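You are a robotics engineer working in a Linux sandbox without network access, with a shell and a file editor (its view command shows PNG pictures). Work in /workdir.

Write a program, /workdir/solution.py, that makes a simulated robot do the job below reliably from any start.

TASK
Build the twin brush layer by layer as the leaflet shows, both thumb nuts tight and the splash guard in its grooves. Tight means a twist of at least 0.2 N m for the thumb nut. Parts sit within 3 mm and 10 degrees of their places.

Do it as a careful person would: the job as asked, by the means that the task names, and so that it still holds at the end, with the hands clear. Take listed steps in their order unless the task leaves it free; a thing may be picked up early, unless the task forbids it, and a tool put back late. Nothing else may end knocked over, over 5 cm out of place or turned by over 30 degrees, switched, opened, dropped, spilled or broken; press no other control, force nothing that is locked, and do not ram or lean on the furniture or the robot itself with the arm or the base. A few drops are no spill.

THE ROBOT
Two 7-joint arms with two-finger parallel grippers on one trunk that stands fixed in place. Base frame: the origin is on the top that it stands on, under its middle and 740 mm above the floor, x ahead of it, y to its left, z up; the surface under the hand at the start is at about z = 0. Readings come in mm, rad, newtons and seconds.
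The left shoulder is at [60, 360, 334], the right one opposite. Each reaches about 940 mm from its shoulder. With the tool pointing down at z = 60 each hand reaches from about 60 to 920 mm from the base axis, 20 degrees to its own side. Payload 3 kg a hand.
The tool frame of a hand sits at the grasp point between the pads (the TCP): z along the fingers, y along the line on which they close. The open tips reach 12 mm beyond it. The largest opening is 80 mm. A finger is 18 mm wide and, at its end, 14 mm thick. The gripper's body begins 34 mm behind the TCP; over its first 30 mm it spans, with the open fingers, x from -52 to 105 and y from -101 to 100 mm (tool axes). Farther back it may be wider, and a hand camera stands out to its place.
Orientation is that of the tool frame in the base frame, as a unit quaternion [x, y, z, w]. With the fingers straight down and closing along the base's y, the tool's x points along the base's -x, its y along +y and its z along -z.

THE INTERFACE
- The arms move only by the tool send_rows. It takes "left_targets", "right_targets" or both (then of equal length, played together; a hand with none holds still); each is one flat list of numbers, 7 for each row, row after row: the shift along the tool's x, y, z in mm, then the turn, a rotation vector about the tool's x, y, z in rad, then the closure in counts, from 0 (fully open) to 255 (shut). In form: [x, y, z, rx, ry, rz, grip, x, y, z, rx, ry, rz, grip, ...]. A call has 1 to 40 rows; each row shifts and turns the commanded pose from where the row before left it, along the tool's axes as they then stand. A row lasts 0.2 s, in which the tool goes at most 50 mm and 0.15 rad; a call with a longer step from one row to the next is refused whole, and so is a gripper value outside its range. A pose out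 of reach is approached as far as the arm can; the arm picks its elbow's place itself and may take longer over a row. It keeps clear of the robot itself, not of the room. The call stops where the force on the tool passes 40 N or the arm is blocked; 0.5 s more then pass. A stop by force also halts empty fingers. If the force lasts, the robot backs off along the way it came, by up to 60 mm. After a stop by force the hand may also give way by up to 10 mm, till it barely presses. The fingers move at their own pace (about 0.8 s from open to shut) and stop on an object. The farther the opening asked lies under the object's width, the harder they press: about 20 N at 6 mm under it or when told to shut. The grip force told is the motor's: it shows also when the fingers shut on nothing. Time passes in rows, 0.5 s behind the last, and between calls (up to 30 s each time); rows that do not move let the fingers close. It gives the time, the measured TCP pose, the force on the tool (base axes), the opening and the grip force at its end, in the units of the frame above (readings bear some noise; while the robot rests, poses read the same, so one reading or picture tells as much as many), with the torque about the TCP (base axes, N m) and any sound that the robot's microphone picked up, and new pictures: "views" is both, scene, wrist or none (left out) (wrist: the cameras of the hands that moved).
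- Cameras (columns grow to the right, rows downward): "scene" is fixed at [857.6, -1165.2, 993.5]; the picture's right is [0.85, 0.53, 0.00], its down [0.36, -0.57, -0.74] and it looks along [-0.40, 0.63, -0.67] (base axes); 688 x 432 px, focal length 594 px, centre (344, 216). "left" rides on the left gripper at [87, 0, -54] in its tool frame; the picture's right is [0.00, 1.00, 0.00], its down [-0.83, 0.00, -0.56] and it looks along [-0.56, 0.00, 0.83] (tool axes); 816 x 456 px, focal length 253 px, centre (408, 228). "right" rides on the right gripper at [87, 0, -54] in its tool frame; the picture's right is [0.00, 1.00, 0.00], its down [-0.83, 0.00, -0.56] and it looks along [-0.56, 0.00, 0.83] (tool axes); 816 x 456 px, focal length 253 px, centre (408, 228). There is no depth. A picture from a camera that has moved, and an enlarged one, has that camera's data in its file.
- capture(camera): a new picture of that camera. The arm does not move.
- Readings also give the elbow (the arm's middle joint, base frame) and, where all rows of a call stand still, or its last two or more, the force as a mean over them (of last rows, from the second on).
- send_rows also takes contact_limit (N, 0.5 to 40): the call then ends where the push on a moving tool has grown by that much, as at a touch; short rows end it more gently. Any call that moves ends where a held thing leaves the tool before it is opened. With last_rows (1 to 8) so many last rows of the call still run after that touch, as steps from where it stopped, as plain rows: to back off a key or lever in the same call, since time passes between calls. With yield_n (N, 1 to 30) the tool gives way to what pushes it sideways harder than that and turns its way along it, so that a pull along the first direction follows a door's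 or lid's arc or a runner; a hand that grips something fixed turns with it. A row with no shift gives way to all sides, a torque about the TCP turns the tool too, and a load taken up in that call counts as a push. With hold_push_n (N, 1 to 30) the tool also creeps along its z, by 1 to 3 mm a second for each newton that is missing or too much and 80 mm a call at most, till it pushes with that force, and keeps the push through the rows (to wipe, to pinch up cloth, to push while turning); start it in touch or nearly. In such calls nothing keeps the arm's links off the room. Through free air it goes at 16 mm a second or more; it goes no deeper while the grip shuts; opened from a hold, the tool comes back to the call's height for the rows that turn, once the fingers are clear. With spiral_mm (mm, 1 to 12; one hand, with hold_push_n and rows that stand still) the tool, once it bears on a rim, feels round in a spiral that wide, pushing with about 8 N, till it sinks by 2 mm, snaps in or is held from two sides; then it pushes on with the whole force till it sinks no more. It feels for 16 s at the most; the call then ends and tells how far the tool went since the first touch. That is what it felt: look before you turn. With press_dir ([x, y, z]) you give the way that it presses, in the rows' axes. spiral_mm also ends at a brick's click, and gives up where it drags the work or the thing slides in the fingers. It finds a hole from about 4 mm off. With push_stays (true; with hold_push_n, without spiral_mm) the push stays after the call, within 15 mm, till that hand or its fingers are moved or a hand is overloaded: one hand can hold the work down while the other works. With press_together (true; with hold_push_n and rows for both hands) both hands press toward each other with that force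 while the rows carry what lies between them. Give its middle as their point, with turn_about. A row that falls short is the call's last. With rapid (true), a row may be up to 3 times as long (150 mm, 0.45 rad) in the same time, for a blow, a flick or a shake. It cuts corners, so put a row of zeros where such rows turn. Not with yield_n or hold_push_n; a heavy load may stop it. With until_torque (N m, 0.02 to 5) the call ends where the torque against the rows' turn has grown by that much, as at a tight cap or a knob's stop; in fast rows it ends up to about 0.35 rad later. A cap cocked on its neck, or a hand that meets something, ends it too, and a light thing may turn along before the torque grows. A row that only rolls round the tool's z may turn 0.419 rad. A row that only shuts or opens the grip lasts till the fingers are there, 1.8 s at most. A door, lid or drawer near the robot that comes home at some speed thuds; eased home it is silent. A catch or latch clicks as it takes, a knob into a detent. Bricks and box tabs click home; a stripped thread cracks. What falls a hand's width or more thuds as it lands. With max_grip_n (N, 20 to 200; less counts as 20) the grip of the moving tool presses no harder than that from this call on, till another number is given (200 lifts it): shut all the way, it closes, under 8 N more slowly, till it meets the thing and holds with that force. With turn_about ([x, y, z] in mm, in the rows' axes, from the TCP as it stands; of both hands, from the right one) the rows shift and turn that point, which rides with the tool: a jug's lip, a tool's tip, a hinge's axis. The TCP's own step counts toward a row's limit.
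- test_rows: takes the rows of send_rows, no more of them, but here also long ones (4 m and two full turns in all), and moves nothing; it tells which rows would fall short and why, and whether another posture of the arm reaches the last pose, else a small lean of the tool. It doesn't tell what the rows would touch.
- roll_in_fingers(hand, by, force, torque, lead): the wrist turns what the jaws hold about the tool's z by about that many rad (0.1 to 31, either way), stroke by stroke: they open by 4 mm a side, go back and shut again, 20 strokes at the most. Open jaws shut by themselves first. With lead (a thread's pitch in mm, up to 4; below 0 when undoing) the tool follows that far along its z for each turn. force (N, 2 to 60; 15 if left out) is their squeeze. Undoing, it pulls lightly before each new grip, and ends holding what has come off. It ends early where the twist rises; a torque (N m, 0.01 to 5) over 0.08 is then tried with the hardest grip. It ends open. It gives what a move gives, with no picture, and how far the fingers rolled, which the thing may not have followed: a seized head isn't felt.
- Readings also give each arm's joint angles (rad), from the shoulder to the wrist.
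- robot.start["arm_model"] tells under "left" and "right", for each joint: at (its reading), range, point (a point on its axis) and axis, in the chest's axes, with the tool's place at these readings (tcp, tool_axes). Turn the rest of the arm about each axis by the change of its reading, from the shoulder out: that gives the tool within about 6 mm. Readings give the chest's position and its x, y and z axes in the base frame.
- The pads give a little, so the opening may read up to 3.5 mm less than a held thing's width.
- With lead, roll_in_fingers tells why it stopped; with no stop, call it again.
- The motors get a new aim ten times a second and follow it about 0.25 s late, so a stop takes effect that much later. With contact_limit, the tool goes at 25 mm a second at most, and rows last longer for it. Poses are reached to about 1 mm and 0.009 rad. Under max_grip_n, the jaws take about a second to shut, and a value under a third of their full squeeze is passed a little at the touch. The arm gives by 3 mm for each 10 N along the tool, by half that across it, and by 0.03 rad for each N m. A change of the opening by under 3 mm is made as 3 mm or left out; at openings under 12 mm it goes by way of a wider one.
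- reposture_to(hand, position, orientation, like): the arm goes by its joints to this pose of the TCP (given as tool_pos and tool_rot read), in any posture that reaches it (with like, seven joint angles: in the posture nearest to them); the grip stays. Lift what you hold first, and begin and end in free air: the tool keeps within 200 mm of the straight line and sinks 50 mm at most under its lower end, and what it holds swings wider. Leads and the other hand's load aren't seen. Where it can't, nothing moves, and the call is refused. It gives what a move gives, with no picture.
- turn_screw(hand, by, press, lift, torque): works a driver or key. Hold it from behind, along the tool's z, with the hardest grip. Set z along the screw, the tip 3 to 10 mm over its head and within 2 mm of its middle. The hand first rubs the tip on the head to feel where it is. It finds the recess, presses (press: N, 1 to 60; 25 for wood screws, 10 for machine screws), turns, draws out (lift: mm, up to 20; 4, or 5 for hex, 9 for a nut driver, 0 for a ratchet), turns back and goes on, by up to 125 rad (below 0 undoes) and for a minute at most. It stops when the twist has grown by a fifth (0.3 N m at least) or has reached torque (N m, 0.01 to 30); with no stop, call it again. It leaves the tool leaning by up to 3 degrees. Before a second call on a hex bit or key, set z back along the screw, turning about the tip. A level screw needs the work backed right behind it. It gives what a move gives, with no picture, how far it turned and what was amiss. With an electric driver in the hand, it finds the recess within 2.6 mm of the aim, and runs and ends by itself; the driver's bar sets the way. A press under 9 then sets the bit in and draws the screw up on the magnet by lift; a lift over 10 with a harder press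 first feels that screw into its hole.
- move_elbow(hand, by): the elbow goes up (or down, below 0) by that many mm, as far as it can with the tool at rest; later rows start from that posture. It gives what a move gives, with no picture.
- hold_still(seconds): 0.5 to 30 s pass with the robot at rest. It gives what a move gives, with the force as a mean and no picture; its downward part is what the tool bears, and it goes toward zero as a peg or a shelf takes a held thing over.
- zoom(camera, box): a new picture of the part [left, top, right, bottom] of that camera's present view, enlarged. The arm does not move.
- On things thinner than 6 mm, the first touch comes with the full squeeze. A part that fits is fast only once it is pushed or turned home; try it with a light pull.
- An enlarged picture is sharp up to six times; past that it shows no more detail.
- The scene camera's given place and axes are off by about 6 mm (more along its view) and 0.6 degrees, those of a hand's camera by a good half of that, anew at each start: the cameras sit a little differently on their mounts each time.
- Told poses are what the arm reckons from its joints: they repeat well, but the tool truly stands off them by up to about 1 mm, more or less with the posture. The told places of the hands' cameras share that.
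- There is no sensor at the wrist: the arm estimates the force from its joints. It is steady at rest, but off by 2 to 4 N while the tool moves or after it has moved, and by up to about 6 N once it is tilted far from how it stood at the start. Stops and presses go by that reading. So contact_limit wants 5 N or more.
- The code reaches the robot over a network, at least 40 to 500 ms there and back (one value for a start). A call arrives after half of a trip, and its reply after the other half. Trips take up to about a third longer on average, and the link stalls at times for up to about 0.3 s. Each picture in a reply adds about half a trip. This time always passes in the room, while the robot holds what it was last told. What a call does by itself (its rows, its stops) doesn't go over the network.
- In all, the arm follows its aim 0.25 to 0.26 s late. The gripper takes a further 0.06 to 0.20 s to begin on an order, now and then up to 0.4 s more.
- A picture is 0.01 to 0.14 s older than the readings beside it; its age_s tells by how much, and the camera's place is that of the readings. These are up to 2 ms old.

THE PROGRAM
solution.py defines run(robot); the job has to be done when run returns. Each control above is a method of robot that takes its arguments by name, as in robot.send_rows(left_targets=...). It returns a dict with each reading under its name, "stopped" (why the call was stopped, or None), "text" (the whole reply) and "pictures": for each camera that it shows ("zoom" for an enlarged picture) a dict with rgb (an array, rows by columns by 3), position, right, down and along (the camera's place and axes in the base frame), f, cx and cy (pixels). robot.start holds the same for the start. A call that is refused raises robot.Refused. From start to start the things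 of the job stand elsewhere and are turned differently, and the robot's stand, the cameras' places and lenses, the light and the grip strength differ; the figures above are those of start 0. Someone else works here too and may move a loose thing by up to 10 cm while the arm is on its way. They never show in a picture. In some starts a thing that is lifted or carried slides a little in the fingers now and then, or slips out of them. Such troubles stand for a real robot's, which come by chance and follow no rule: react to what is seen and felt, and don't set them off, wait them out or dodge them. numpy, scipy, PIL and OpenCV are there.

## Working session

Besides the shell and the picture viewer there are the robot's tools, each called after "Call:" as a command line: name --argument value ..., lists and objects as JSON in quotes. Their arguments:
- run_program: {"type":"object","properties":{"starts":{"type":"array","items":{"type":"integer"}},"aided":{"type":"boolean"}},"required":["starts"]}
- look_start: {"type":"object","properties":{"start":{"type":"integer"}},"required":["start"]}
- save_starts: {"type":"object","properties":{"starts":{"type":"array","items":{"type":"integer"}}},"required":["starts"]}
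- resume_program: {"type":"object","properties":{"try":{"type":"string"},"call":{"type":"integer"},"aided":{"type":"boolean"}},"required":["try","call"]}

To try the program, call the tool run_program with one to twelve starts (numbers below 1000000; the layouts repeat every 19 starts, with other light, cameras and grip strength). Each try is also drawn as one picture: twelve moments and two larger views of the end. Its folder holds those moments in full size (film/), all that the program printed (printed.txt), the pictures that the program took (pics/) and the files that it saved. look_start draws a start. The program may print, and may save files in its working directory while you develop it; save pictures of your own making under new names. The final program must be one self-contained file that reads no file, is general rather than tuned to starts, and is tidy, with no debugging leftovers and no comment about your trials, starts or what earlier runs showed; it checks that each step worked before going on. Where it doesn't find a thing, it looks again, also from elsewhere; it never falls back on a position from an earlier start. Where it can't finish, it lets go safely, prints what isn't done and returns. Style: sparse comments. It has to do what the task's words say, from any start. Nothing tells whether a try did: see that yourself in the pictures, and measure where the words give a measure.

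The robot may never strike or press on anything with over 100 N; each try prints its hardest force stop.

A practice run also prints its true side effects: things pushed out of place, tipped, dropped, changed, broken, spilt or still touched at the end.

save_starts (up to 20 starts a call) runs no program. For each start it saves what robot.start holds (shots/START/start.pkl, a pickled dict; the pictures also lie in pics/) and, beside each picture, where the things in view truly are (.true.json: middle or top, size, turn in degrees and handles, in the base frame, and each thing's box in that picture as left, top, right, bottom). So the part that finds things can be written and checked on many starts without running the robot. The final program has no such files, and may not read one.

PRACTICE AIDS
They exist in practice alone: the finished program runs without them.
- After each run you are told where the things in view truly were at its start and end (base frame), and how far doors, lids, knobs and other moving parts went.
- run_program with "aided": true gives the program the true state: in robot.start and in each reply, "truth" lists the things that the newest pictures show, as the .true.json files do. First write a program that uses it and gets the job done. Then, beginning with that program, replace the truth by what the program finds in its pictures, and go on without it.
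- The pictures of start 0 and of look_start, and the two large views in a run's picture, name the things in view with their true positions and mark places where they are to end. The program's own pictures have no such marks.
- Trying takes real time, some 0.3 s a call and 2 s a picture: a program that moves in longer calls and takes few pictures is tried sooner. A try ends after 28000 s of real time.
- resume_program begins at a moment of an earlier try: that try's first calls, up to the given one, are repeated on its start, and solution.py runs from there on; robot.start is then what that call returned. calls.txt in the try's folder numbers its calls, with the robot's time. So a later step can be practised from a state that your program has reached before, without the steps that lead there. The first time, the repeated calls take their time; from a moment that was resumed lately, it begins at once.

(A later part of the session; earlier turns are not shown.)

```bash
cd /workdir; cat src/f_models.py src/g_kinds.py src/h_room.py
```

```text
# ---------------------------------------------------------------- the things' outlines

def base_model(eye, covered=(PLATE_Z, PLATE_Z)):
    """The base with its posts and its shafts, which are covered up to these heights."""
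    plate = rectangle(*PLATE_X, *PLATE_Y, 24.2, 7.0)
    rows = [plate[~facing(plate, eye)]]
    for side, built in zip((-1, 1), covered):
        x = side * SHAFT_X
        corners = ring_points(7.04, SHOULDER_Z, 12)[1::2] + (x, 0, 0)
        flats = np.vstack([line(a, b, 2.0) for a, b in zip(corners, np.roll(corners, -1, 0))])
        front = facing(flats, eye)
        if built < SHOULDER_Z - 10:
            turning = front[::len(flats) // 6] != np.roll(front[::len(flats) // 6], 1)
            rows += [flats[front]] + [line(c, c + (built + 5 - SHOULDER_Z) * UP, 5.0) for c in corners[turning]]
        if built < TIP_Z - 10:
            rows += [flanks(4.06, max(built + 2, 128), TIP_Z - 3, eye, x), circle(3.06, TIP_Z, 20, x)]
        else:
            middle = np.array([x, 0, built - NUT.half[2]])
            rows.append(nut_model(eye - middle)[::3] + (*middle, 0, 0, 0))
        for outline in ([(57, 43), (72, 43), (72, 57.2), (57, 57.2)], [(57, 46.35), (66.25, 46.35), (66.25, 54.35), (57, 54.35)]):
            rows += [line((side * a[0], a[1], POST_Z), (side * b[0], b[1], POST_Z), 2.2) for a, b in zip(outline, outline[1:])]
    rows = np.vstack(rows)
    for side, built in zip((-1, 1), covered):
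        if built > PLATE_Z:
            rows = rows[beside_pole(rows, eye, side * SHAFT_X, 30.0, PLATE_Z, min(built, SHOULDER_Z + 6))]
    return rows


def hex_hole():
    return np.vstack([polygon(ring_points(8.9, 7.0, 6), 1.7), polygon(ring_points(7.4, 5.5, 6), 1.5)])


def ring_model(eye):
    near = facing(circle(14.7, 7), eye)
    return np.vstack([hex_hole(), circle(14.85, 6.7)[~near], circle(14.6, 6.8)[near]])


def spacer_model(eye):
    foot = circle(17.5, -6.6)
    return np.vstack([hex_hole(), circle(17.4, 6.75), foot[facing(foot, eye)], flanks(17.5, -5, 5, eye)])


def nut_model(eye):
    near = facing(circle(13.1, 0), eye)
    rims = [circle(13.1, z)[near] for z in (8.15, -1.9)]
    return np.vstack([circle(12.0, 9.05), circle(4.32, 9.0, 32), *rims, flanks(13.1, -1, 6, eye, step=1.5)])


def bar_model(eye):
    holes = [circle(5.0, 4.5, 24, side * SHAFT_X) for side in (-1, 1)]
    return np.vstack([block(BAR_HALF - 0.08, eye, 5.0), *holes])


def guard_model(eye):
    edges = block(GUARD_HALF - 0.2, eye, 5.0)
    edges = edges[(edges[:, 2] > -45) | (np.abs(edges[:, 0]) > 45)]
    if abs(eye[1]) > 20 or np.linalg.norm(eye) > 240:
        return edges
    # Seen edge-on, only its corners tell where it is within its own plane.
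    x, y, z = (GUARD_HALF - 0.2) * (np.sign(eye[0]), 1, 1)
    ends = [((x, -z), (x, 20 - z)), ((x, z), (x, z - 8)), ((x, z), (0.9 * x, z)), ((-x, z), (-0.7 * x, z))]
    sides = [line((a[0], side, a[1]), (b[0], side, b[1]), gap(a, b) / 5) for a, b in ends for side in (-y, y)]
    return np.vstack([edges[::3], *sides, *[edges[np.abs(edges[:, 4]) > 0.9]] * 5])


# ---------------------------------------------------------------- kinds of things

@dataclass(frozen=True)
class Kind:
    name: str
    count: int
    model: object
    half: tuple
    turns: int           # in how many turns about its axis it fits; 0 for any
    grip_z: float        # height of the grasp point over its middle
    most_lean: float     # of the hand against its axis, if it is to be fitted from that grasp
    least_colour: float

    @property
    def round(self):
        return self.turns != 2

    @property
    def width(self):
        return 2 * self.half[1]

    def fills(self, opening):
        return max(self.width - 5, 0.4 * self.width) < opening < self.width + 4

    def corners(self, margin=0.0):
        x, y, z = self.half
        return grid((-x - margin, x + margin), (-y - margin, y + margin), (-z, z), step=1000)

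    def skin(self):
        x, y, z = self.half
        return column(x, -z, z) if self.round else grid((-x, x), (-y, y), (-z, z), step=6.0)


BLUE = Kind('blue ring', 4, ring_model, (29.0, 29.0, 7.0), 6, 7.0, 0.45, 0.35)
YELLOW = Kind('yellow ring', 3, ring_model, (29.0, 29.0, 7.0), 6, 7.0, 0.45, 0.35)
SPACER = Kind('spacer', 7, spacer_model, (17.5, 17.5, 7.0), 6, 7.0, 0.45, 0.38)
BAR = Kind('bridge bar', 1, bar_model, tuple(BAR_HALF), 2, 9.5, 0.3, 0.25)
NUT = Kind('thumb nut', 2, nut_model, (13.0, 13.0, 9.0), 0, 8.0, 0.0, 0.4)
GUARD = Kind('splash guard', 1, guard_model, tuple(GUARD_HALF), 2, 46.0, 0.3, 0.45)


@dataclass(eq=False)
class Thing:
    kind: Kind
    pose: np.ndarray

    @property
    def place(self):
        return self.pose[:3, 3]


# The leaflet: what goes on the left and on the right shaft, from the bottom up, and all parts on their seats in order.
LAYERS = [(BLUE, SPACER), (SPACER, YELLOW)] * 3 + [(BLUE, SPACER)]
STACK_Z = PLATE_Z + LAYER * len(LAYERS)
PARTS = [Thing(kind, level((side * SHAFT_X, 0, PLATE_Z + LAYER * (k + 0.5)), np.pi / 2))
         for k, layer in enumerate(LAYERS) for side, kind in zip((-1, 1), layer)]
PARTS += [Thing(BAR, level((0, 0, STACK_Z + BAR_HALF[2])))]
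PARTS += [Thing(NUT, level((side * SHAFT_X, 0, STACK_Z + 2 * BAR_HALF[2] + NUT.half[2]))) for side in (-1, 1)]
PARTS += [Thing(GUARD, level((0, GROOVE_Y, PLATE_Z + GUARD_HALF[2])))]


def identify(view, thing, within, bench):
    """Fits a thing that lies near its supposed place in any turn, flat or leaning; the guard's turn is roughly known."""
    kind, frames, grain, free = thing.kind, [pose(thing.place)], 0.7, range(6)
    if kind.round:
        frames += [pose(thing.place, tilt) for tilt in (swing(UP, thing.pose[:3, 2]), *ring_points(0.35, 0, 6))]
        yaws = (0, 15, 30, 45) if kind.turns else [0]
    elif kind is GUARD:
        frames, yaws, free = [thing.pose], range(-6, 7), free if tilt_of(thing.pose) > 0.001 else (0, 1, 5)
    else:
        yaws, grain = range(0, 180, 3), 1.6
    guesses = [frame @ level((0, 0, 0), np.radians(yaw)) for frame in frames for yaw in yaws]
    shifts = grid((-within, within), (-within, within), (0, 0), step=1.2 * grain)
    T, quality = best_fit([view], kind.model, guesses, shifts, 4, grain, free)
    if not kind.round:
        return T, quality
    # Seen along its axis, its tilt hardly shows; so the ways in which it can rest there get the benefit of the doubt.
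    fits = [(T, quality, 0.1)]
    for rest in (bench.resting(kind, T[:3, 3] + off) for off in ring_points(2.5, 0, 4)):
        normal = rest[:3, 2]
        turned = pose(T[:3, 3] + kind.half[2] * (T[:3, 2] - normal), swing(T[:3, 2], normal)) @ moved_to(T, 0)
        turned = refine([view], kind.model, turned, free=(0, 1, 2, 5))
        fits.append((turned, support(view, kind.model, turned), 0.02 * abs(turned[2, 3] - rest[2, 3])))
    return max(fits, key=lambda fit: fit[1] - fit[2])[:2]


def bench_lattice(bench, z=0.0):
    return apply(bench.base, lattice((-520, 540), (-340, 200), z, 2.0))


def spot_things(views, bench):
    """The things that these pictures show lying about, of each kind the most distinct first."""
    tops = bench_lattice(bench)
    tops[..., 2] = bench.ground(tops) + 13
    plans = [Plan(view, tops, bench.in_sight(tops, view.eye)) for view in views]
    things = []
    for kind in (BLUE, YELLOW, BAR, NUT, SPACER):
        score = np.max([plan.likeness(kind.name) * plan.steep for plan in plans], 0)
        for thing in things:
            score[np.linalg.norm(tops - thing.place, axis=2) < thing.kind.half[1] + 0.6 * kind.half[1]] = 0
        missing = kind.count - sum(part.kind is kind for part in bench.fitted)
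        spots = peaks(tops, score, kind.least_colour, 1.7 * kind.half[0])
        for top in sorted(spots, key=partial(bench.doubt, kind))[:missing]:
            things.append(Thing(kind, bench.resting(kind, top) if kind.round else fit_from_afar(views, kind, top - 1.5 * UP)[0]))
    return things


def spot_guards(views, bench):
    """Where these pictures suggest that the guard stands or, once it has left its holder, lies; likeliest first."""
    ridges = bench_lattice(bench, BOARD_Z + 2 * GUARD_HALF[2])
    score = np.max([plan.likeness(GUARD.name) * plan.seen for plan in (Plan(view, ridges) for view in views)], 0)
    score[bench.ground(ridges, 7.0) == PLATE_Z] = 0
    fits = [fit_from_afar(views, GUARD, top - GUARD_HALF[2] * UP) for top in peaks(ridges, score, GUARD.least_colour, 70)[:10]]
    if bench.holder is not None:
        for T in (T for view in views for T in plate_poses(view, GUARD_HALF)):
            nearest = nearest_views(views, T[:3, 3], 3)
            T = refine(nearest, GUARD.model, T, (9, 7, 5, 3.5, 2.5, 1.6, 1))
            if nearest and -6 < apply(T, GUARD.corners())[:, 2].min() < 45 and gap(T[:3, 3], bench.base[:3, 3]) < 600:
                fits.append((T, mean_support(nearest, GUARD.model, T)))
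    log('guard fits', [(*f[0][:3, 3].round().tolist(), round(float(f[1]), 2)) for f in sorted(fits, key=lambda fit: -fit[1])[:3]])  # dev
    return [Thing(GUARD, T) for T, quality in sorted(fits, key=lambda fit: -fit[1])[:4] if quality > 0.38]


def upper_face(T):
    """The normal of that face of the guard which looks upwards."""
    return T[:3, 1] * np.copysign(1, T[2, 1])


def nearest_views(views, place, count):
    return sorted((view for view in views if view.shows(place, 20)), key=lambda view: gap(view.eye, place))[:count]


def fit_from_afar(views, kind, middle):
    nearest = nearest_views(views, middle, 2)
    if len(nearest) < 2:
        return pose(middle), 0.0
    guesses = [level(middle, yaw) for yaw in np.radians(np.arange(0, 180, 3))]
    return best_fit(nearest, kind.model, guesses, grid((-20, 20), (-20, 20), (0, 0), step=2.0), 3, 2.0, (0, 1, 5))


# ---------------------------------------------------------------- keeping clear

class Hand:
    """Boxes round the hand in the tool's axes, mirrored in y, each with the room that it needs."""

    def __init__(self, opening, between=0.0, sweep=0.0, load=None):
        self.opening, inner, outer = opening, between / 2, opening / 2
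        rows = [(-9, inner, -8, 9, outer + 14, 12, 2.5), (-10, inner, -20, 10, outer + 21, -8, 3),
                (-11, inner, -34, 11, outer + 28, -20, 3), (-24, 0, -112, 24, 93, -34, 4), (-17, 93, -112, 17, 102, -34, 4),
                (-53, 0, -112, -24, 19, -46, 4), (24, 0, -112, 80, 14, -70, 4), (73, 0, -112, 113, 24, -50, 4),
                (-46, 0, -160, 46, 46, -100, 5), (-30, 0, -160, 30, 92, -112, 5), (-60, 0, -280, 60, 60, -160, 8)]
        rows, self.load = np.array(rows, float), load
        self.low, self.high, self.need = rows[:, :3] - sweep * UP, rows[:, 3:6], rows[:, 6]
        self.corners = np.array([[(x, side * high[1], high[2]) for x in (low[0], high[0]) for side in (-1, 1)]
                                 for low, high in zip(self.low, self.high)])
        self.soles = grid((-9, 9), (inner, outer + 14), (12, 12), step=9)
        self.soles = np.vstack([self.soles, self.soles * (1, -1, 1)])

    def gaps(self, T, points):
        """Each box's distance from the nearest of the points."""
        q = (points - T[:3, 3]) @ T[:3, :3]
        q[:, 1] = np.abs(q[:, 1])
        q = q[np.all((q > self.low.min(0) - 40) & (q < self.high.max(0) + 40), 1)]
        beyond = np.maximum(np.maximum(self.low[:, None] - q, q - self.high[:, None]), 0)
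        return np.sqrt(np.min(np.sum(beyond ** 2, 2), 1, initial=1600.0))

    def room_from(self, T, points):
        """The smallest gap as a multiple of what is needed there."""
        return np.min(self.gaps(T, points) / self.need)

    def room(self, T, points):
        """The same, with the gap between the hand's body and the board."""
        return min(self.room_from(T, points), (apply(T, self.corners[3:])[..., 2].min() - BOARD_Z) / 5)

    def leeway(self, T, points):
        """The smallest gap in mm to tall things and to the height that loose parts reach."""
        gaps = [self.gaps(T, points).min(), apply(T, self.corners)[..., 2].min() - 35]
        if self.load:
            carried = T @ self.load.pose
            beyond = np.maximum(np.abs(apply(inverse(carried), points)) - self.load.kind.half, 0)
            gaps += [np.linalg.norm(beyond, axis=1).min(), apply(carried, self.load.kind.corners())[:, 2].min() - 35]
        return min(gaps)


@dataclass
class Bench:
    """What is known of the work place; the poses of fitted parts are in the axes of the kit."""
    base: np.ndarray
    loose: list
    fitted: list
    phantoms: list       # things that a closer look did not bear out
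    misses: list         # poses at which gripping failed
    holder: np.ndarray = None  # where the guard stood in its holder

    def doubt(self, kind, place):
        return sum(thing.kind is kind and gap(thing.place, place) < 15 for thing in self.phantoms)

    @property
    def stack_tops(self):
        stacked = [part for part in self.fitted if part.kind is not GUARD]
        return [max((part.place[2] + part.kind.half[2] for part in stacked if side * part.place[0] >= 0), default=PLATE_Z)
                for side in (-1, 1)]

    @property
    def model(self):
        """The outlines of the base as far as it is built."""
        return partial(base_model, covered=self.stack_tops)

    def in_sight(self, points, eye):
        """Which of these points the stacks do not hide."""
        rows, eye = apply(inverse(self.base), points.reshape(-1, 3)), apply(inverse(self.base), eye)
        clear = [beside_pole(rows, eye, side * SHAFT_X, 32.0, PLATE_Z, max(top + 2, 40)) for side, top in zip((-1, 1), self.stack_tops)]
        return np.all(clear, 0).reshape(points.shape[:-1])

    def ground(self, points, margin=0.0):
        """The height of the table, the board or the base's plate at these points."""
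        x, y, _ = np.moveaxis(apply(inverse(self.base), points), -1, 0)
        return np.max([z * ((xs[0] - margin < x) & (x < xs[1] + margin) & (ys[0] - margin < y) & (y < ys[1] + margin))
                       for xs, ys, z in ((BOARD_X, BOARD_Y, BOARD_Z), (PLATE_X, PLATE_Y, PLATE_Z))], 0)

    def beyond_board(self, place):
        """How far the place lies beyond the board's edge, and the level way out across that edge."""
        x, y, _ = apply(inverse(self.base), place)
        out, way = max((x - BOARD_X[1], 0), (y - BOARD_Y[1], 1), (BOARD_X[0] - x, 2), (BOARD_Y[0] - y, 3))
        return out, (self.base @ level((0, 0, 0), way * np.pi / 2))[:3, 0]

    def ledge(self, guard):
        """The foot of the low wall next to a fallen guard, y pointing away from it: the holder's front or the board's edge."""
        out, way = self.beyond_board(guard.place)
        if out > 0:
            x, y, _ = apply(inverse(self.base), guard.place)
            middle = apply(self.base, (np.clip(x, *np.add(BOARD_X, (45, -45))), np.clip(y, *np.add(BOARD_Y, (45, -45))), 0))
            return level(middle + 45 * way, heading(way) - np.pi / 2)
        facing = np.pi * (self.holder[:3, 1] @ self.base[:3, 1] > 0)
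        return raised_to(self.holder, BOARD_Z) @ level((0, 0, 0), facing) @ pose((0, HOLDER_HALF[1], 0))

    def resting(self, kind, place):
        """How a round thing lies at this place: flat, or leaning on the board's edge."""
        out, way = self.beyond_board(place)
        radius, _, half = kind.half
        if not 0 < out < radius:
            return pose((*place[:2], half + self.ground(place)))
        rim = half - 2 * (kind.model is ring_model)  # the bristles are thinner than the hub
        tilts = np.linspace(0, 0.8, 81)
        heights = rim * np.cos(tilts) + radius * np.sin(tilts)
        k = np.argmin(np.abs(out * np.sin(tilts) + (heights - BOARD_Z) * np.cos(tilts) - (half if out < 15.5 else rim)))
        return pose((*place[:2], heights[k]), tilts[k] * np.cross(UP, way))

    def way_into_open(self, thing):
        """The short slide that takes a thing best away from all that it could run into, and off the base."""
        points = self.obstacles(but=thing)
        walls = cKDTree(points[points[:, 2] > thing.place[2] - 3, :2])

        def worth(shift):
            places = thing.place + np.outer((0.2, 0.5, 1), shift)
            return np.log(walls.query(places[:, :2])[0] + 1).sum() - 0.1 * abs(self.ground(places[-1], thing.kind.half[0]) - BOARD_Z)

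        return max(ring_points(60, 0, 16), key=worth)

    def obstacles(self, but=None):
        own = [grid((-84, 84), (-56, 71), (PLATE_Z - 1, PLATE_Z - 1), step=7)]
        for side in (-1, 1):
            own += [column(7, PLATE_Z, SHOULDER_Z) + (side * SHAFT_X, 0, 0), column(4, SHOULDER_Z, TIP_Z) + (side * SHAFT_X, 0, 0),
                    grid((57, 72), (43, 57), (PLATE_Z, POST_Z), step=7) * (side, 1, 1),
                    grid((16, 24), (-120, -80), (16, 16), step=8) * (side, 1, 1)]
        leaflet = grid((-245, 240), (BOARD_Y[1] + 15,) * 2, (0, 275), step=14)
        leaflet[:, 1] += 0.6 * leaflet[:, 2]
        own += [leaflet, grid((-600, 600), (360, 360), (0, 250), step=25), grid((-600, 600), (360, 560), (250, 250), step=25)]
        own += [apply(part.pose, part.kind.skin()) for part in self.fitted]
        points = [apply(self.base, np.vstack(own)), column(50, 0, 115, 10), column(28, 115, 330, 12)]
        points += [apply(thing.pose, thing.kind.skin()) for thing in self.loose if thing is not but]
        if self.holder is not None:
            x, y, z = HOLDER_HALF
            points.append(apply(raised_to(self.holder, BOARD_Z), grid((-x, x), (-y, y), (2 * z, 2 * z), step=6)))
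        return np.vstack(points)


def backed(T, by):
    return T @ pose((0, 0, -by))


def wrist_leeway(arm, T, points):
    wrist = arm.wrist(T)
    return min(np.linalg.norm(points - wrist, axis=1).min(), wrist[2] - 35) - 62


def routes(arm, goal, hand, points, hub):
    """Ways to the goal that keep clear of things, shortest first: straight out, across, straight in."""
    height = TRAVEL_Z + (hand.load.kind.half[2] * 2 if hand.load else 0)
    points = points[points[:, 2] > 35]

    def leeway(T):
        return min(hand.leeway(T, points), wrist_leeway(arm, T, points))

    def clear(way, growth):
        ends = [(end, leeway(end) - 1) for end in (way[0], way[-1])]
        return all(arm.suits(T) and leeway(T) >= min(25, *(room + growth * apart(T, end) for end, room in ends))
                   for T in arm.path(way[1:], 20, 0.15, way[0]))

    def exits(T):
        rise = height - T[2, 3]
        ends = [raised_to(T, height)] + [backed(T, rise / -T[2, 2])] * int(T[2, 2] > -0.98) if rise > 5 else []
        return [[]] + [[end] for end in ends if clear([T, end], 0.0)]

    ways = itertools.product(exits(arm.aim), ([], [raised_to(hub, height)]), exits(goal))
    ways = [(out + via + back + [goal], (out or [arm.aim]) + via + (back or [goal])) for out, via, back in ways]
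    for way, across in sorted(ways, key=lambda ways: sum(map(apart, [arm.aim] + ways[0], ways[0]))):
        if apart(across[0], across[-1]) < 25 or clear(across, 0.1):
            yield way


@dataclass
class Grasp:
    pose: np.ndarray
    hand: Hand
    final: bool          # whether the thing can be measured and fitted as it is then held
    worth: float

    @property
    def way_out(self):
        lifted = shifted(self.pose, 12 * UP)
        return lifted, backed(lifted, STAND_OFF - 12)


def grasps(arm, thing, bench):
    """Ways to grip the thing across its width with room round the hand, best first."""
    kind, normal = thing.kind, thing.pose[:3, 2]
    points = bench.obstacles(but=thing)
    points = points[np.linalg.norm(points - thing.place, axis=1) < 450]
    frame = pose(thing.place, swing(UP, normal)) if kind.round else thing.pose
    yaws = np.arange(0, 2 * np.pi, np.pi / 16 if kind.round else np.pi)
    found = []
    leans = [(lean, 0) for lean in np.radians((0, 8, 16, 25, 33, 40, 45, 50, 55, -8, -16, -24, -35))]
    leans += [(lean, 8) for lean in np.radians((50, 55)) if kind.round]
    for aside in (0, -7, 7, -14, 14, -20, 20) if kind is BAR else (0,):
        hand = Hand(kind.width + 12 + 2 * abs(aside), kind.width - 6, STAND_OFF)
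        for yaw, (lean, short) in itertools.product(yaws, leans):
            height = kind.grip_z + 12 * np.cos(lean) + 9 * abs(np.sin(lean)) - 12
            T = frame @ hand_pose((0, aside, height), yaw) @ pose((-short, 0, 0), (0, lean, 0))
            soles = apply(T, hand.soles)
            lift = max(0.0, np.max(bench.ground(soles, 3.0) + 1.8 - soles[:, 2])) / normal[2]
            T = shifted(T, lift * normal)
            if lift > 5 or T[2, 2] > -0.55 or not (arm.suits(T) and arm.suits(backed(T, STAND_OFF))):
                continue
            room = hand.room(T, points)
            final = 0 <= lean <= kind.most_lean
            if room >= 1 and wrist_leeway(arm, T, points) > 10 and (final or kind is not GUARD):
                awkward = 2 * abs(lean) + 2 * lean ** 2 + 0.8 * (not final) + 0.2 * (lift + short) + 0.05 * abs(aside)
                strain = arm.strain(T) + arm.strain(backed(T, STAND_OFF)) + 0.25 * arm.turn_to(T)
                tried = 3 * sum(ramp(apart(T, miss), 50, 0) for miss in bench.misses)
                found.append(Grasp(T, hand, final, 2.5 * np.log(min(room, 3.0)) - awkward - strain - tried))
    return sorted(found, key=lambda grasp: -grasp.worth)


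def blockers(arm, thing, bench):
    """The fewest loose things that have to go before this one can be gripped."""
    others = [other for other in bench.loose if other is not thing and other.kind is not GUARD]
    skins = [apply(other.pose, other.kind.skin()) for other in others]
    cleared = replace(bench, loose=[other for other in bench.loose if other.kind is GUARD])
    groups = [[other for other, skin in zip(others, skins) if grasp.hand.room_from(grasp.pose, skin) < 1.3]
              for grasp in grasps(arm, thing, cleared)[:20]]
    return min(filter(None, groups), key=len, default=[])


def free_spots(bench, kind, arm):
    """Places where a thing can lie flat and be taken again with an upright hand, best first."""
    points, margin = bench.obstacles(), kind.half[0] + 8
    spots = apply(bench.base, grid(BOARD_X, BOARD_Y, (BOARD_Z, BOARD_Z), step=12))
    spots = spots[bench.ground(spots, -margin) > 0]
    room, headroom = (cKDTree(some[:, :2]).query(spots[:, :2])[0] for some in (points, points[points[:, 2] > 45]))
    reach = np.linalg.norm(spots[:, :2] - arm.shoulder[:2], axis=1)
    ease = ramp(reach, 290, 380) * ramp(reach, 760, 640)
    score = 2 * ramp(room - margin, 0, 45) + ramp(headroom, 60, 200) + 2 * ease
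    return peaks(spots[None], np.where((room > margin) & (ease > 0), score, 0)[None], 0, 40)
```

```bash
cd /workdir; sed -n 1,360p src/i_job.py
```

```text
# ---------------------------------------------------------------- the job

class Job:
    # Where the hand looks over the board from: x, y, z and the camera's side, in the axes of the kit.
    LOOKOUTS = ([(330, -40, 330, 180), (60, -60, 330, 180), (-60, -20, 330, 0), (-280, 150, 330, 0)],
                [(-330, 20, 300, 270), (-120, 130, 330, 270), (120, 60, 330, 270), (330, -120, 330, 270), (90, -160, 380, 330)])

    def __init__(self, robot):
        shared = {'readings': robot.start}
        self.robot, self.bench = robot, Bench(None, [], [], [], [])
        self.arm, self.idle_arm = Arm(robot, 'right', shared), Arm(robot, 'left', shared)
        self.held = None  # its pose is in the tool's axes

    # ------------------------------------------------------------ getting about

    def over(self, x, y, z, yaw):
        return self.bench.base @ hand_pose((x, y, z), np.radians(yaw))

    @property
    def hub(self):
        place = apply(self.bench.base, (0, 0, TRAVEL_Z))
        return hand_pose(place, heading(place - self.arm.shoulder) + np.pi + self.arm.easy_roll)

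    def route(self, goal, *then):
        """A clear way to the goal that the arm can follow and go on from, or None."""
        hand = Hand(self.arm.opening if self.held else self.arm.width, load=self.held)
        ways = itertools.islice(routes(self.arm, goal, hand, self.bench.obstacles(), self.hub), 3)
        return next((way for way in ways if self.arm.reaches(*way, *then)), None)

    def follow(self, *goals, **options):
        arrived = self.arm.move(*goals, **options)
        if not arrived: log('NOT ARRIVED', [g[:3, 3].round().tolist() for g in goals], self.arm.pose[:3, 3], self.arm.read('joint angles'), words(self.arm.shared['readings']))  # dev
        self.check_hold()
        if not arrived:
            raise Trouble(f'the {self.arm.name} arm did not get where it was sent')

    def travel(self, goal):
        way = self.route(goal)
        if way is None:
            raise Trouble(f'the {self.arm.name} arm found no clear way')
        self.follow(*way)

    def check_hold(self):
        if self.held and not self.held.kind.fills(self.arm.opening):
            name, self.held = self.held.kind.name, None
            raise Trouble(f'the {name} left the fingers')

    def rise(self):
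        """Takes the hand up from wherever it stands."""
        arm = self.arm
        if arm.aim[2, 3] < 60:
            arm.move(backed(arm.aim, STAND_OFF), step=20)
        arm.move(raised_to(arm.aim, max(arm.aim[2, 3], TRAVEL_Z)), step=20)
        self.check_hold()

    def untwist(self):
        """Near its own foot the arm may wind itself into a posture that leads nowhere; this takes it out again."""
        arm = self.arm
        if arm.twist > 1.3 or self.route(self.hub) is None:
            arm.move(raised_to(arm.aim, 400))
            arm.reposture(raised_to(self.hub, 400))
            log('REPOSTURE', arm.read('joint angles'))  # dev
            self.travel(self.hub)
        elif arm.twist > 0.7:
            arm.raise_elbow()

    # ------------------------------------------------------------ looking

    def base_view(self):
        corners = [grid((-85, 85), (-55, 70), (20, 20), step=200), grid((-35, 35), (-8, 8), (150, 150), step=200)]
        return self.arm.zoom(apply(self.bench.base, np.vstack(corners)))

    def find_base(self):
        points = lattice((100, 900), (-800, 400), PLATE_Z, 4.0)
        for position, yaw in (((380, -330, 400), 200), ((330, -80, 400), 225), ((330, -560, 400), 160)):
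            self.arm.go(hand_pose(position, np.radians(yaw)))
            plan = Plan(self.arm.look(), points)
            for spot in peaks(points, plan.likeness('base') * plan.steep, 0.15, 120)[:3]:
                view = self.arm.zoom(spot + grid((-110, 110), (-110, 110), (0, 100), step=300))
                guesses = [level(spot * (1, 1, 0), a) for a in np.radians(np.arange(0, 360, 3))]
                shifts = grid((-32, 32), (-32, 32), (0, 0), step=2.0)
                base, quality = best_fit([view], base_model, guesses, shifts, 6, 1.8, (0, 1, 2, 5))
                if quality > 0.5:
                    self.bench.base = raised_to(base, 0.0)
                    return
        raise Trouble('the base was not found')

    def calibrate(self):
        """Looks at the base from three sides and works out how the camera really sits on the hand."""
        arm, base = self.arm, self.bench.base
        anchors = np.array([(x, y, z) for x in (-45, 45) for y, z in ((0, TIP_Z), (0, 70), (GROOVE_Y, POST_Z))])
        guesses = [base @ level((0, 0, z), a) for a in (-0.03, 0, 0.03) for z in (-6, 0, 6)]
        sights = []
        for roll in np.radians((110, 0, -110, -55, 55)) * np.sign(arm.easy_roll):
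            way = self.route(raised_to(self.hub, 215) @ level((0, 0, 0), -roll))
            if way is None:
                continue
            self.follow(*way)
            view = self.base_view()
            T, quality = best_fit([view], self.bench.model, guesses,
                                  grid((-12, 12), (-12, 12), (0, 0), step=1.0), 3, 0.9)
            if quality > 0.45:
                sights.append((view.camera, apply(inverse(view.camera) @ T, anchors)))
            if len(sights) == 3:
                break
        else:
            raise Trouble('the base could not be measured')

        def misses(x):
            rows = [x[:3] / (3, 3, 6), x[3:6] / 0.007]
            for camera, seen in sights:
                due = apply(inverse(camera @ pose(x[:3], x[3:6])) @ level((*x[6:8], 0), x[8]), anchors)
                rows.append((seen[:, :2] - due[:, :2] / due[:, 2:] * seen[:, 2:]).ravel() / 0.3)
            return np.concatenate(rows)

        x = least_squares(misses, np.r_[np.zeros(6), base[:2, 3], heading(base[:3, 0])], x_scale='jac').x
        arm.mount, self.bench.base = arm.mount @ pose(x[:3], x[3:6]), level((*x[6:8], 0), x[8])
        log('calibrated', x[:3], np.degrees(x[3:6]), x[6:8], np.degrees(x[8]))  # dev

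    def measure_base(self):
        """Takes the base's place anew, from where the hand stands or else from where the posts show well."""
        for reach, turns in ((3, [0]), (12, np.radians(np.arange(-6, 7, 2)))):
            if reach > 3:
                self.travel(self.over(0, 45, 210, 0))
            guesses = [self.bench.base @ level((0, 0, 0), turn) for turn in turns]
            view = self.base_view()
            base, quality = best_fit([view], self.bench.model, guesses, grid((-reach, reach), (-reach, reach), (0, 0), step=0.8), free=(0, 1, 5))
            log('base', reach, quality, (inverse(self.bench.base) @ base)[:2, 3], np.degrees(heading(base[:3, 0])))  # dev
            keep('base', [view], guess=self.bench.base, T=base, quality=quality, fitted=len(self.bench.fitted))  # dev
            if quality > 0.52 and apart(base, self.bench.base) < 1.2 * reach:
                self.bench.base = base
                return

    def survey(self, wanted):
        """Looks over the bench for the loose things, from more places if none of the wanted kind shows."""
        views, guards = [], [thing for thing in self.bench.loose if thing.kind is GUARD and wanted is not GUARD]
        for lookouts in self.LOOKOUTS:
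            for lookout in lookouts:
                way = self.route(self.over(*lookout))
                if way:
                    self.follow(*way)
                    views.append(self.arm.look())
            if not views:
                continue
            keep('survey', views, base=self.bench.base, fitted=[(t.kind.name, t.pose) for t in self.bench.fitted])  # dev
            guards = guards or self.find_guard(views)
            self.bench.loose = spot_things(views, self.bench) + guards
            log('survey', [(t.kind.name[:3], *t.place.round().astype(int).tolist()) for t in self.bench.loose])  # dev
            if guards and any(thing.kind is wanted for thing in self.bench.loose):
                return
        raise Trouble(f'no {wanted.name if guards else GUARD.name} was found')

    def find_guard(self, views):
        """From afar other things look like the guard, so each likely one gets a closer look."""
        for guard in spot_guards(views, self.bench):
            if self.look_at_guard(guard):
                if self.bench.holder is None:
                    self.bench.holder = guard.pose
                return [guard]
        return []

    def look_at_guard(self, guard):
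        """Measures the guard from where its upper face shows; False if it is not there."""
        over, face = level(guard.place, heading(guard.pose[:3, 0])), upper_face(guard.pose)
        sides = [np.sign(face @ over[:3, 1])] if 0.05 < face[2] < 0.8 else [1, -1]
        for aside, height in ((60, 260), (0, 130)):
            ways = (self.route(over @ hand_pose((0, side * aside, height), side * np.pi / 2)) for side in sides)
            way = min(filter(None, ways), key=lambda way: self.arm.turn_to(way[-1]), default=None)
            if way:
                self.follow(*way)
                return self.examine(guard, 8)
        return False

    def examine(self, thing, within):
        """Measures a loose thing from where the hand stands; False if it is not there."""
        view = self.arm.zoom(apply(thing.pose, thing.kind.corners(within + 4)))
        T, quality = identify(view, thing, within, self.bench)
        keep('examine', [view], kind=thing.kind.name, guess=thing.pose, T=T, quality=quality)  # dev
        log('examine', thing.kind.name, quality, T[:3, 3], np.degrees(tilt_of(T)))  # dev
        if quality > 0.5:
            thing.pose = T
        else:
            self.bench.phantoms.append(thing)
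        return quality > 0.5

    def in_hand(self, kind, H):
        """Where a thing is between the fingers, in the tool's axes, and how well it was seen."""
        arm = self.arm
        view = arm.zoom(apply(arm.pose @ H, kind.corners(20 if kind is GUARD else 6)))
        tool = arm.pose
        T = refine([view], kind.model, tool @ H)
        quality = support(view, kind.model, T)
        if quality < 0.6 or kind is GUARD:
            pitch_step, step, aside = (0.5, 0.6, 0) if kind is GUARD else (6, 1.0, 3)
            turns = [level((0, 0, 0), a) for a in ((0, -0.26, 0.26, 0.52) if kind.turns == 6 else (0,))]
            guesses = [tool @ pose(rotvec=(0, pitch, 0)) @ H @ turn for pitch in np.radians(np.arange(-24, 25, pitch_step)) for turn in turns]
            shifts = grid((-8, 8), (-aside, aside), (-6, 9), step=step) @ tool[:3, :3].T
            T, quality = max((T, quality), best_fit([view], kind.model, guesses, shifts, 5), key=lambda fit: fit[1])
        keep('in_hand', [view], kind=kind.name, guess=tool @ H, T=T, quality=quality, tool=tool)  # dev
        seen = inverse(tool) @ T
        if not kind.turns:
            seen = pose(seen[:3, 3], swing(H[:3, 2], seen[:3, 2])) @ moved_to(H, 0)
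        log('in hand', kind.name, quality, seen[:3, 3], 'change', (seen - H)[:3, 3], np.degrees(rotvec_of(seen @ inverse(H))))  # dev
        return seen, quality

    def find_on_base(self, part, below, above):
        """Where a part is, in the axes of the kit, if it is on its seat or this far under or over it; else None."""
        kind, T = part.kind, self.bench.base @ part.pose
        corners = apply(T, kind.corners(5))
        view = self.arm.zoom(np.vstack([corners - below * UP, corners + above * UP]))
        guesses = [T @ level((0, 0, 0), yaw) for yaw in ((0, 0.26, -0.26, 0.52) if kind.turns == 6 else (0,))]
        shifts = grid((-1, 1), (-1, 1), (-below, above), step=0.7)
        found, quality = best_fit([view], kind.model, guesses, shifts, 2, free=(0, 1, 2, 5))
        keep('on_base', [view], kind=kind.name, seat=T, T=found, quality=quality)  # dev
        log('on base', kind.name, quality, (found - T)[:3, 3])  # dev
        return inverse(self.bench.base) @ found if quality > 0.5 and gap(found[:3, 3], T[:3, 3]) < 3 else None

    def is_seated(self, part):
        """Looks whether the part sits in its place, if need be from several sides."""
        for roll in (None, -1.2, 1.2):
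            if roll is not None:
                self.travel(self.hub @ level((0, 0, 0), roll))
            found = self.find_on_base(part, 8, 8)
            if found is not None and abs(found[2, 3] - part.pose[2, 3]) < 3:
                return True
        return False

    # ------------------------------------------------------------ taking and putting down

    def plan_grasp(self, thing):
        """The best grasp that the arm can reach and the way to its stand-off, or None."""
        for grasp in grasps(self.arm, thing, self.bench)[:40]:
            self.arm.width = grasp.hand.opening
            way = self.route(backed(grasp.pose, STAND_OFF), grasp.pose, *grasp.way_out)
            if way:
                return grasp, way
        return None

    def approach(self, thing, depth):
        """Measures the thing from close by and moves aside what is in the way; gives the grasp and the way to it."""
        plan = self.plan_grasp(thing) or self.plan_grasp(Thing(thing.kind, shifted(thing.pose, 45 * UP)))
        for within in (16, 6, 6):
            if plan is None:
                break
            self.follow(*plan[1])
            if not self.examine(thing, within):
                raise Trouble(f'the {thing.kind.name} is no longer where it was seen')
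            plan = self.plan_grasp(thing)
            if plan and self.arm.turn_to(plan[0].pose) < 0.3 and len(plan[1]) == 1:
                break
        if plan:
            return plan
        self.bench.misses.append(thing.pose)
        if not depth or thing.kind is GUARD:
            raise Trouble(f'the {thing.kind.name} cannot be gripped where it lies')
        others = blockers(self.arm, thing, self.bench)
        for other in others:
            log('BLOCKER', other.kind.name, other.place)  # dev
            self.take(other, depth - 1)
            self.put_down()
        if not others:
            self.draw_out(thing)
        return self.approach(thing, depth - 1)

    def take(self, thing, depth=2):
        """Picks the thing up and tells how it was gripped."""
        grasp, way = self.approach(thing, depth)
        log('grasp', grasp.pose[:3, 3], 'roll', np.degrees(self.arm.roll(grasp.pose)), 'tilt', 180 - np.degrees(tilt_of(grasp.pose)), 'rel', np.degrees(lean_of(inverse(grasp.pose) @ thing.pose)), 'fold', self.arm.fold(grasp.pose), 'room', grasp.hand.room(grasp.pose, self.bench.obstacles(thing)))  # dev
        try:
            self.follow(*way, backed(grasp.pose, 38))
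            if not self.arm.move(grasp.pose, step=6, contact_limit=8):
                log('STOPPED', (inverse(grasp.pose) @ self.arm.pose)[:3, 3], self.arm.read('ft_force'), self.arm.read('joint angles'), words(self.arm.shared['readings']))  # dev
                raise Trouble(f'the fingers did not get round the {thing.kind.name}')
            self.clasp(thing)
        except Trouble:
            self.bench.misses.append(grasp.pose)
            raise
        self.arm.move(grasp.way_out[0], step=20)
        self.follow(grasp.way_out[1], step=20)
        return grasp

    def clasp(self, thing):
        arm, kind = self.arm, thing.kind
        H = inverse(arm.pose) @ thing.pose
        arm.grip(max(kind.width - 12, 0))
        log('gripped', arm.opening, arm.read('finger_force'))  # dev
        if not kind.fills(arm.opening):
            raise Trouble(f'the fingers did not close on the {kind.name}')
        self.bench.loose.remove(thing)
        self.held = Thing(kind, shifted(H, (0, -H[1, 3], 0)))

    def fetch(self, kind):
        """Ends with a thing of this kind in the hand, held so that it can be fitted."""
        def ease(thing):
            worth = max((grasp.worth for grasp in grasps(self.arm, thing, self.bench)), default=-20)
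            setbacks = sum(gap(miss[:3, 3], thing.place) < 15 for miss in self.bench.misses) + self.bench.doubt(kind, thing.place)
            return worth - 10 * setbacks

        if not any(thing.kind is kind for thing in self.bench.loose):
            self.survey(kind)
        thing = max((thing for thing in self.bench.loose if thing.kind is kind), key=ease)
        if kind is GUARD and not grasps(self.arm, thing, self.bench):
            thing = self.rescue(thing)
        if not self.take(thing).final:
            self.take(self.put_down())

    def release(self):
        kind, self.held = self.held.kind, None
        self.arm.grip(min(kind.width + 10, FULL_OPENING))

    def laid_on(self, spot, yaw):
        """The hand's pose when the held thing touches down on this spot, as flat as the hand's body allows."""
        H = self.held.pose
        T = hand_pose((0, 0, 0), yaw) @ pose(rotvec=(0, np.clip(lean_of(H), -0.35, 0.6), 0))
        lowest = apply(T @ H, self.held.kind.skin())[:, 2].min()
        return shifted(T, spot - (*(T @ H)[:2, 3], lowest))

    def plan_put_down(self):
        arm, kind = self.arm, self.held.kind
        hand, points = Hand(kind.width + 14, kind.width - 2, STAND_OFF), self.bench.obstacles()
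        for spot in free_spots(self.bench, kind, arm)[:20]:
            options = []
            for yaw in np.arange(0, 2 * np.pi, np.pi / 12):
                T = self.laid_on(spot, yaw)
                room = hand.room(T, points)
                if room > 1.5 and arm.suits(T) and arm.suits(shifted(T, 40 * UP)):
                    options.append((min(room, 4) - 0.25 * arm.turn_to(T) - 2 * arm.strain(T), yaw, T))
            for _, yaw, T in sorted(options, key=lambda option: -option[0])[:2]:
                way = self.route(shifted(T, 40 * UP), T)
                if way:
                    return spot, yaw, way
        raise Trouble(f'there is no place to put the {kind.name} down')

    def put_down(self):
        """Lays the held thing on a free spot and gives it as it lies there."""
        arm, kind = self.arm, self.held.kind
        spot, yaw, way = self.plan_put_down()
        self.follow(*way)
        H, quality = self.in_hand(kind, self.held.pose)
        if quality > 0.6:
            self.held.pose = H
        goal = self.laid_on(spot, yaw)
        self.follow(shifted(goal, 20 * UP))
        arm.move(shifted(goal, -0.5 * UP), step=4, contact_limit=6)
        log('put down', spot, (arm.pose - goal)[:3, 3], arm.read('ft_force'))  # dev
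        self.check_hold()
        lying = Thing(kind, level(spot + kind.half[2] * UP, heading((goal @ self.held.pose)[:3, 0])))
        self.release()
        self.bench.loose.append(lying)
        self.follow(backed(arm.aim, STAND_OFF))
        if arm.twist > 1.3:
            self.rise()
            self.untwist()
        return lying

    def put_back(self):
        """Stands the held guard in its holder again."""
        home = self.bench.holder
        self.travel(shifted(home, 40 * UP) @ inverse(self.held.pose))
        self.lower(inverse(self.bench.base) @ home, home[2, 3] + np.array([32, 26, 0]), 8)
```

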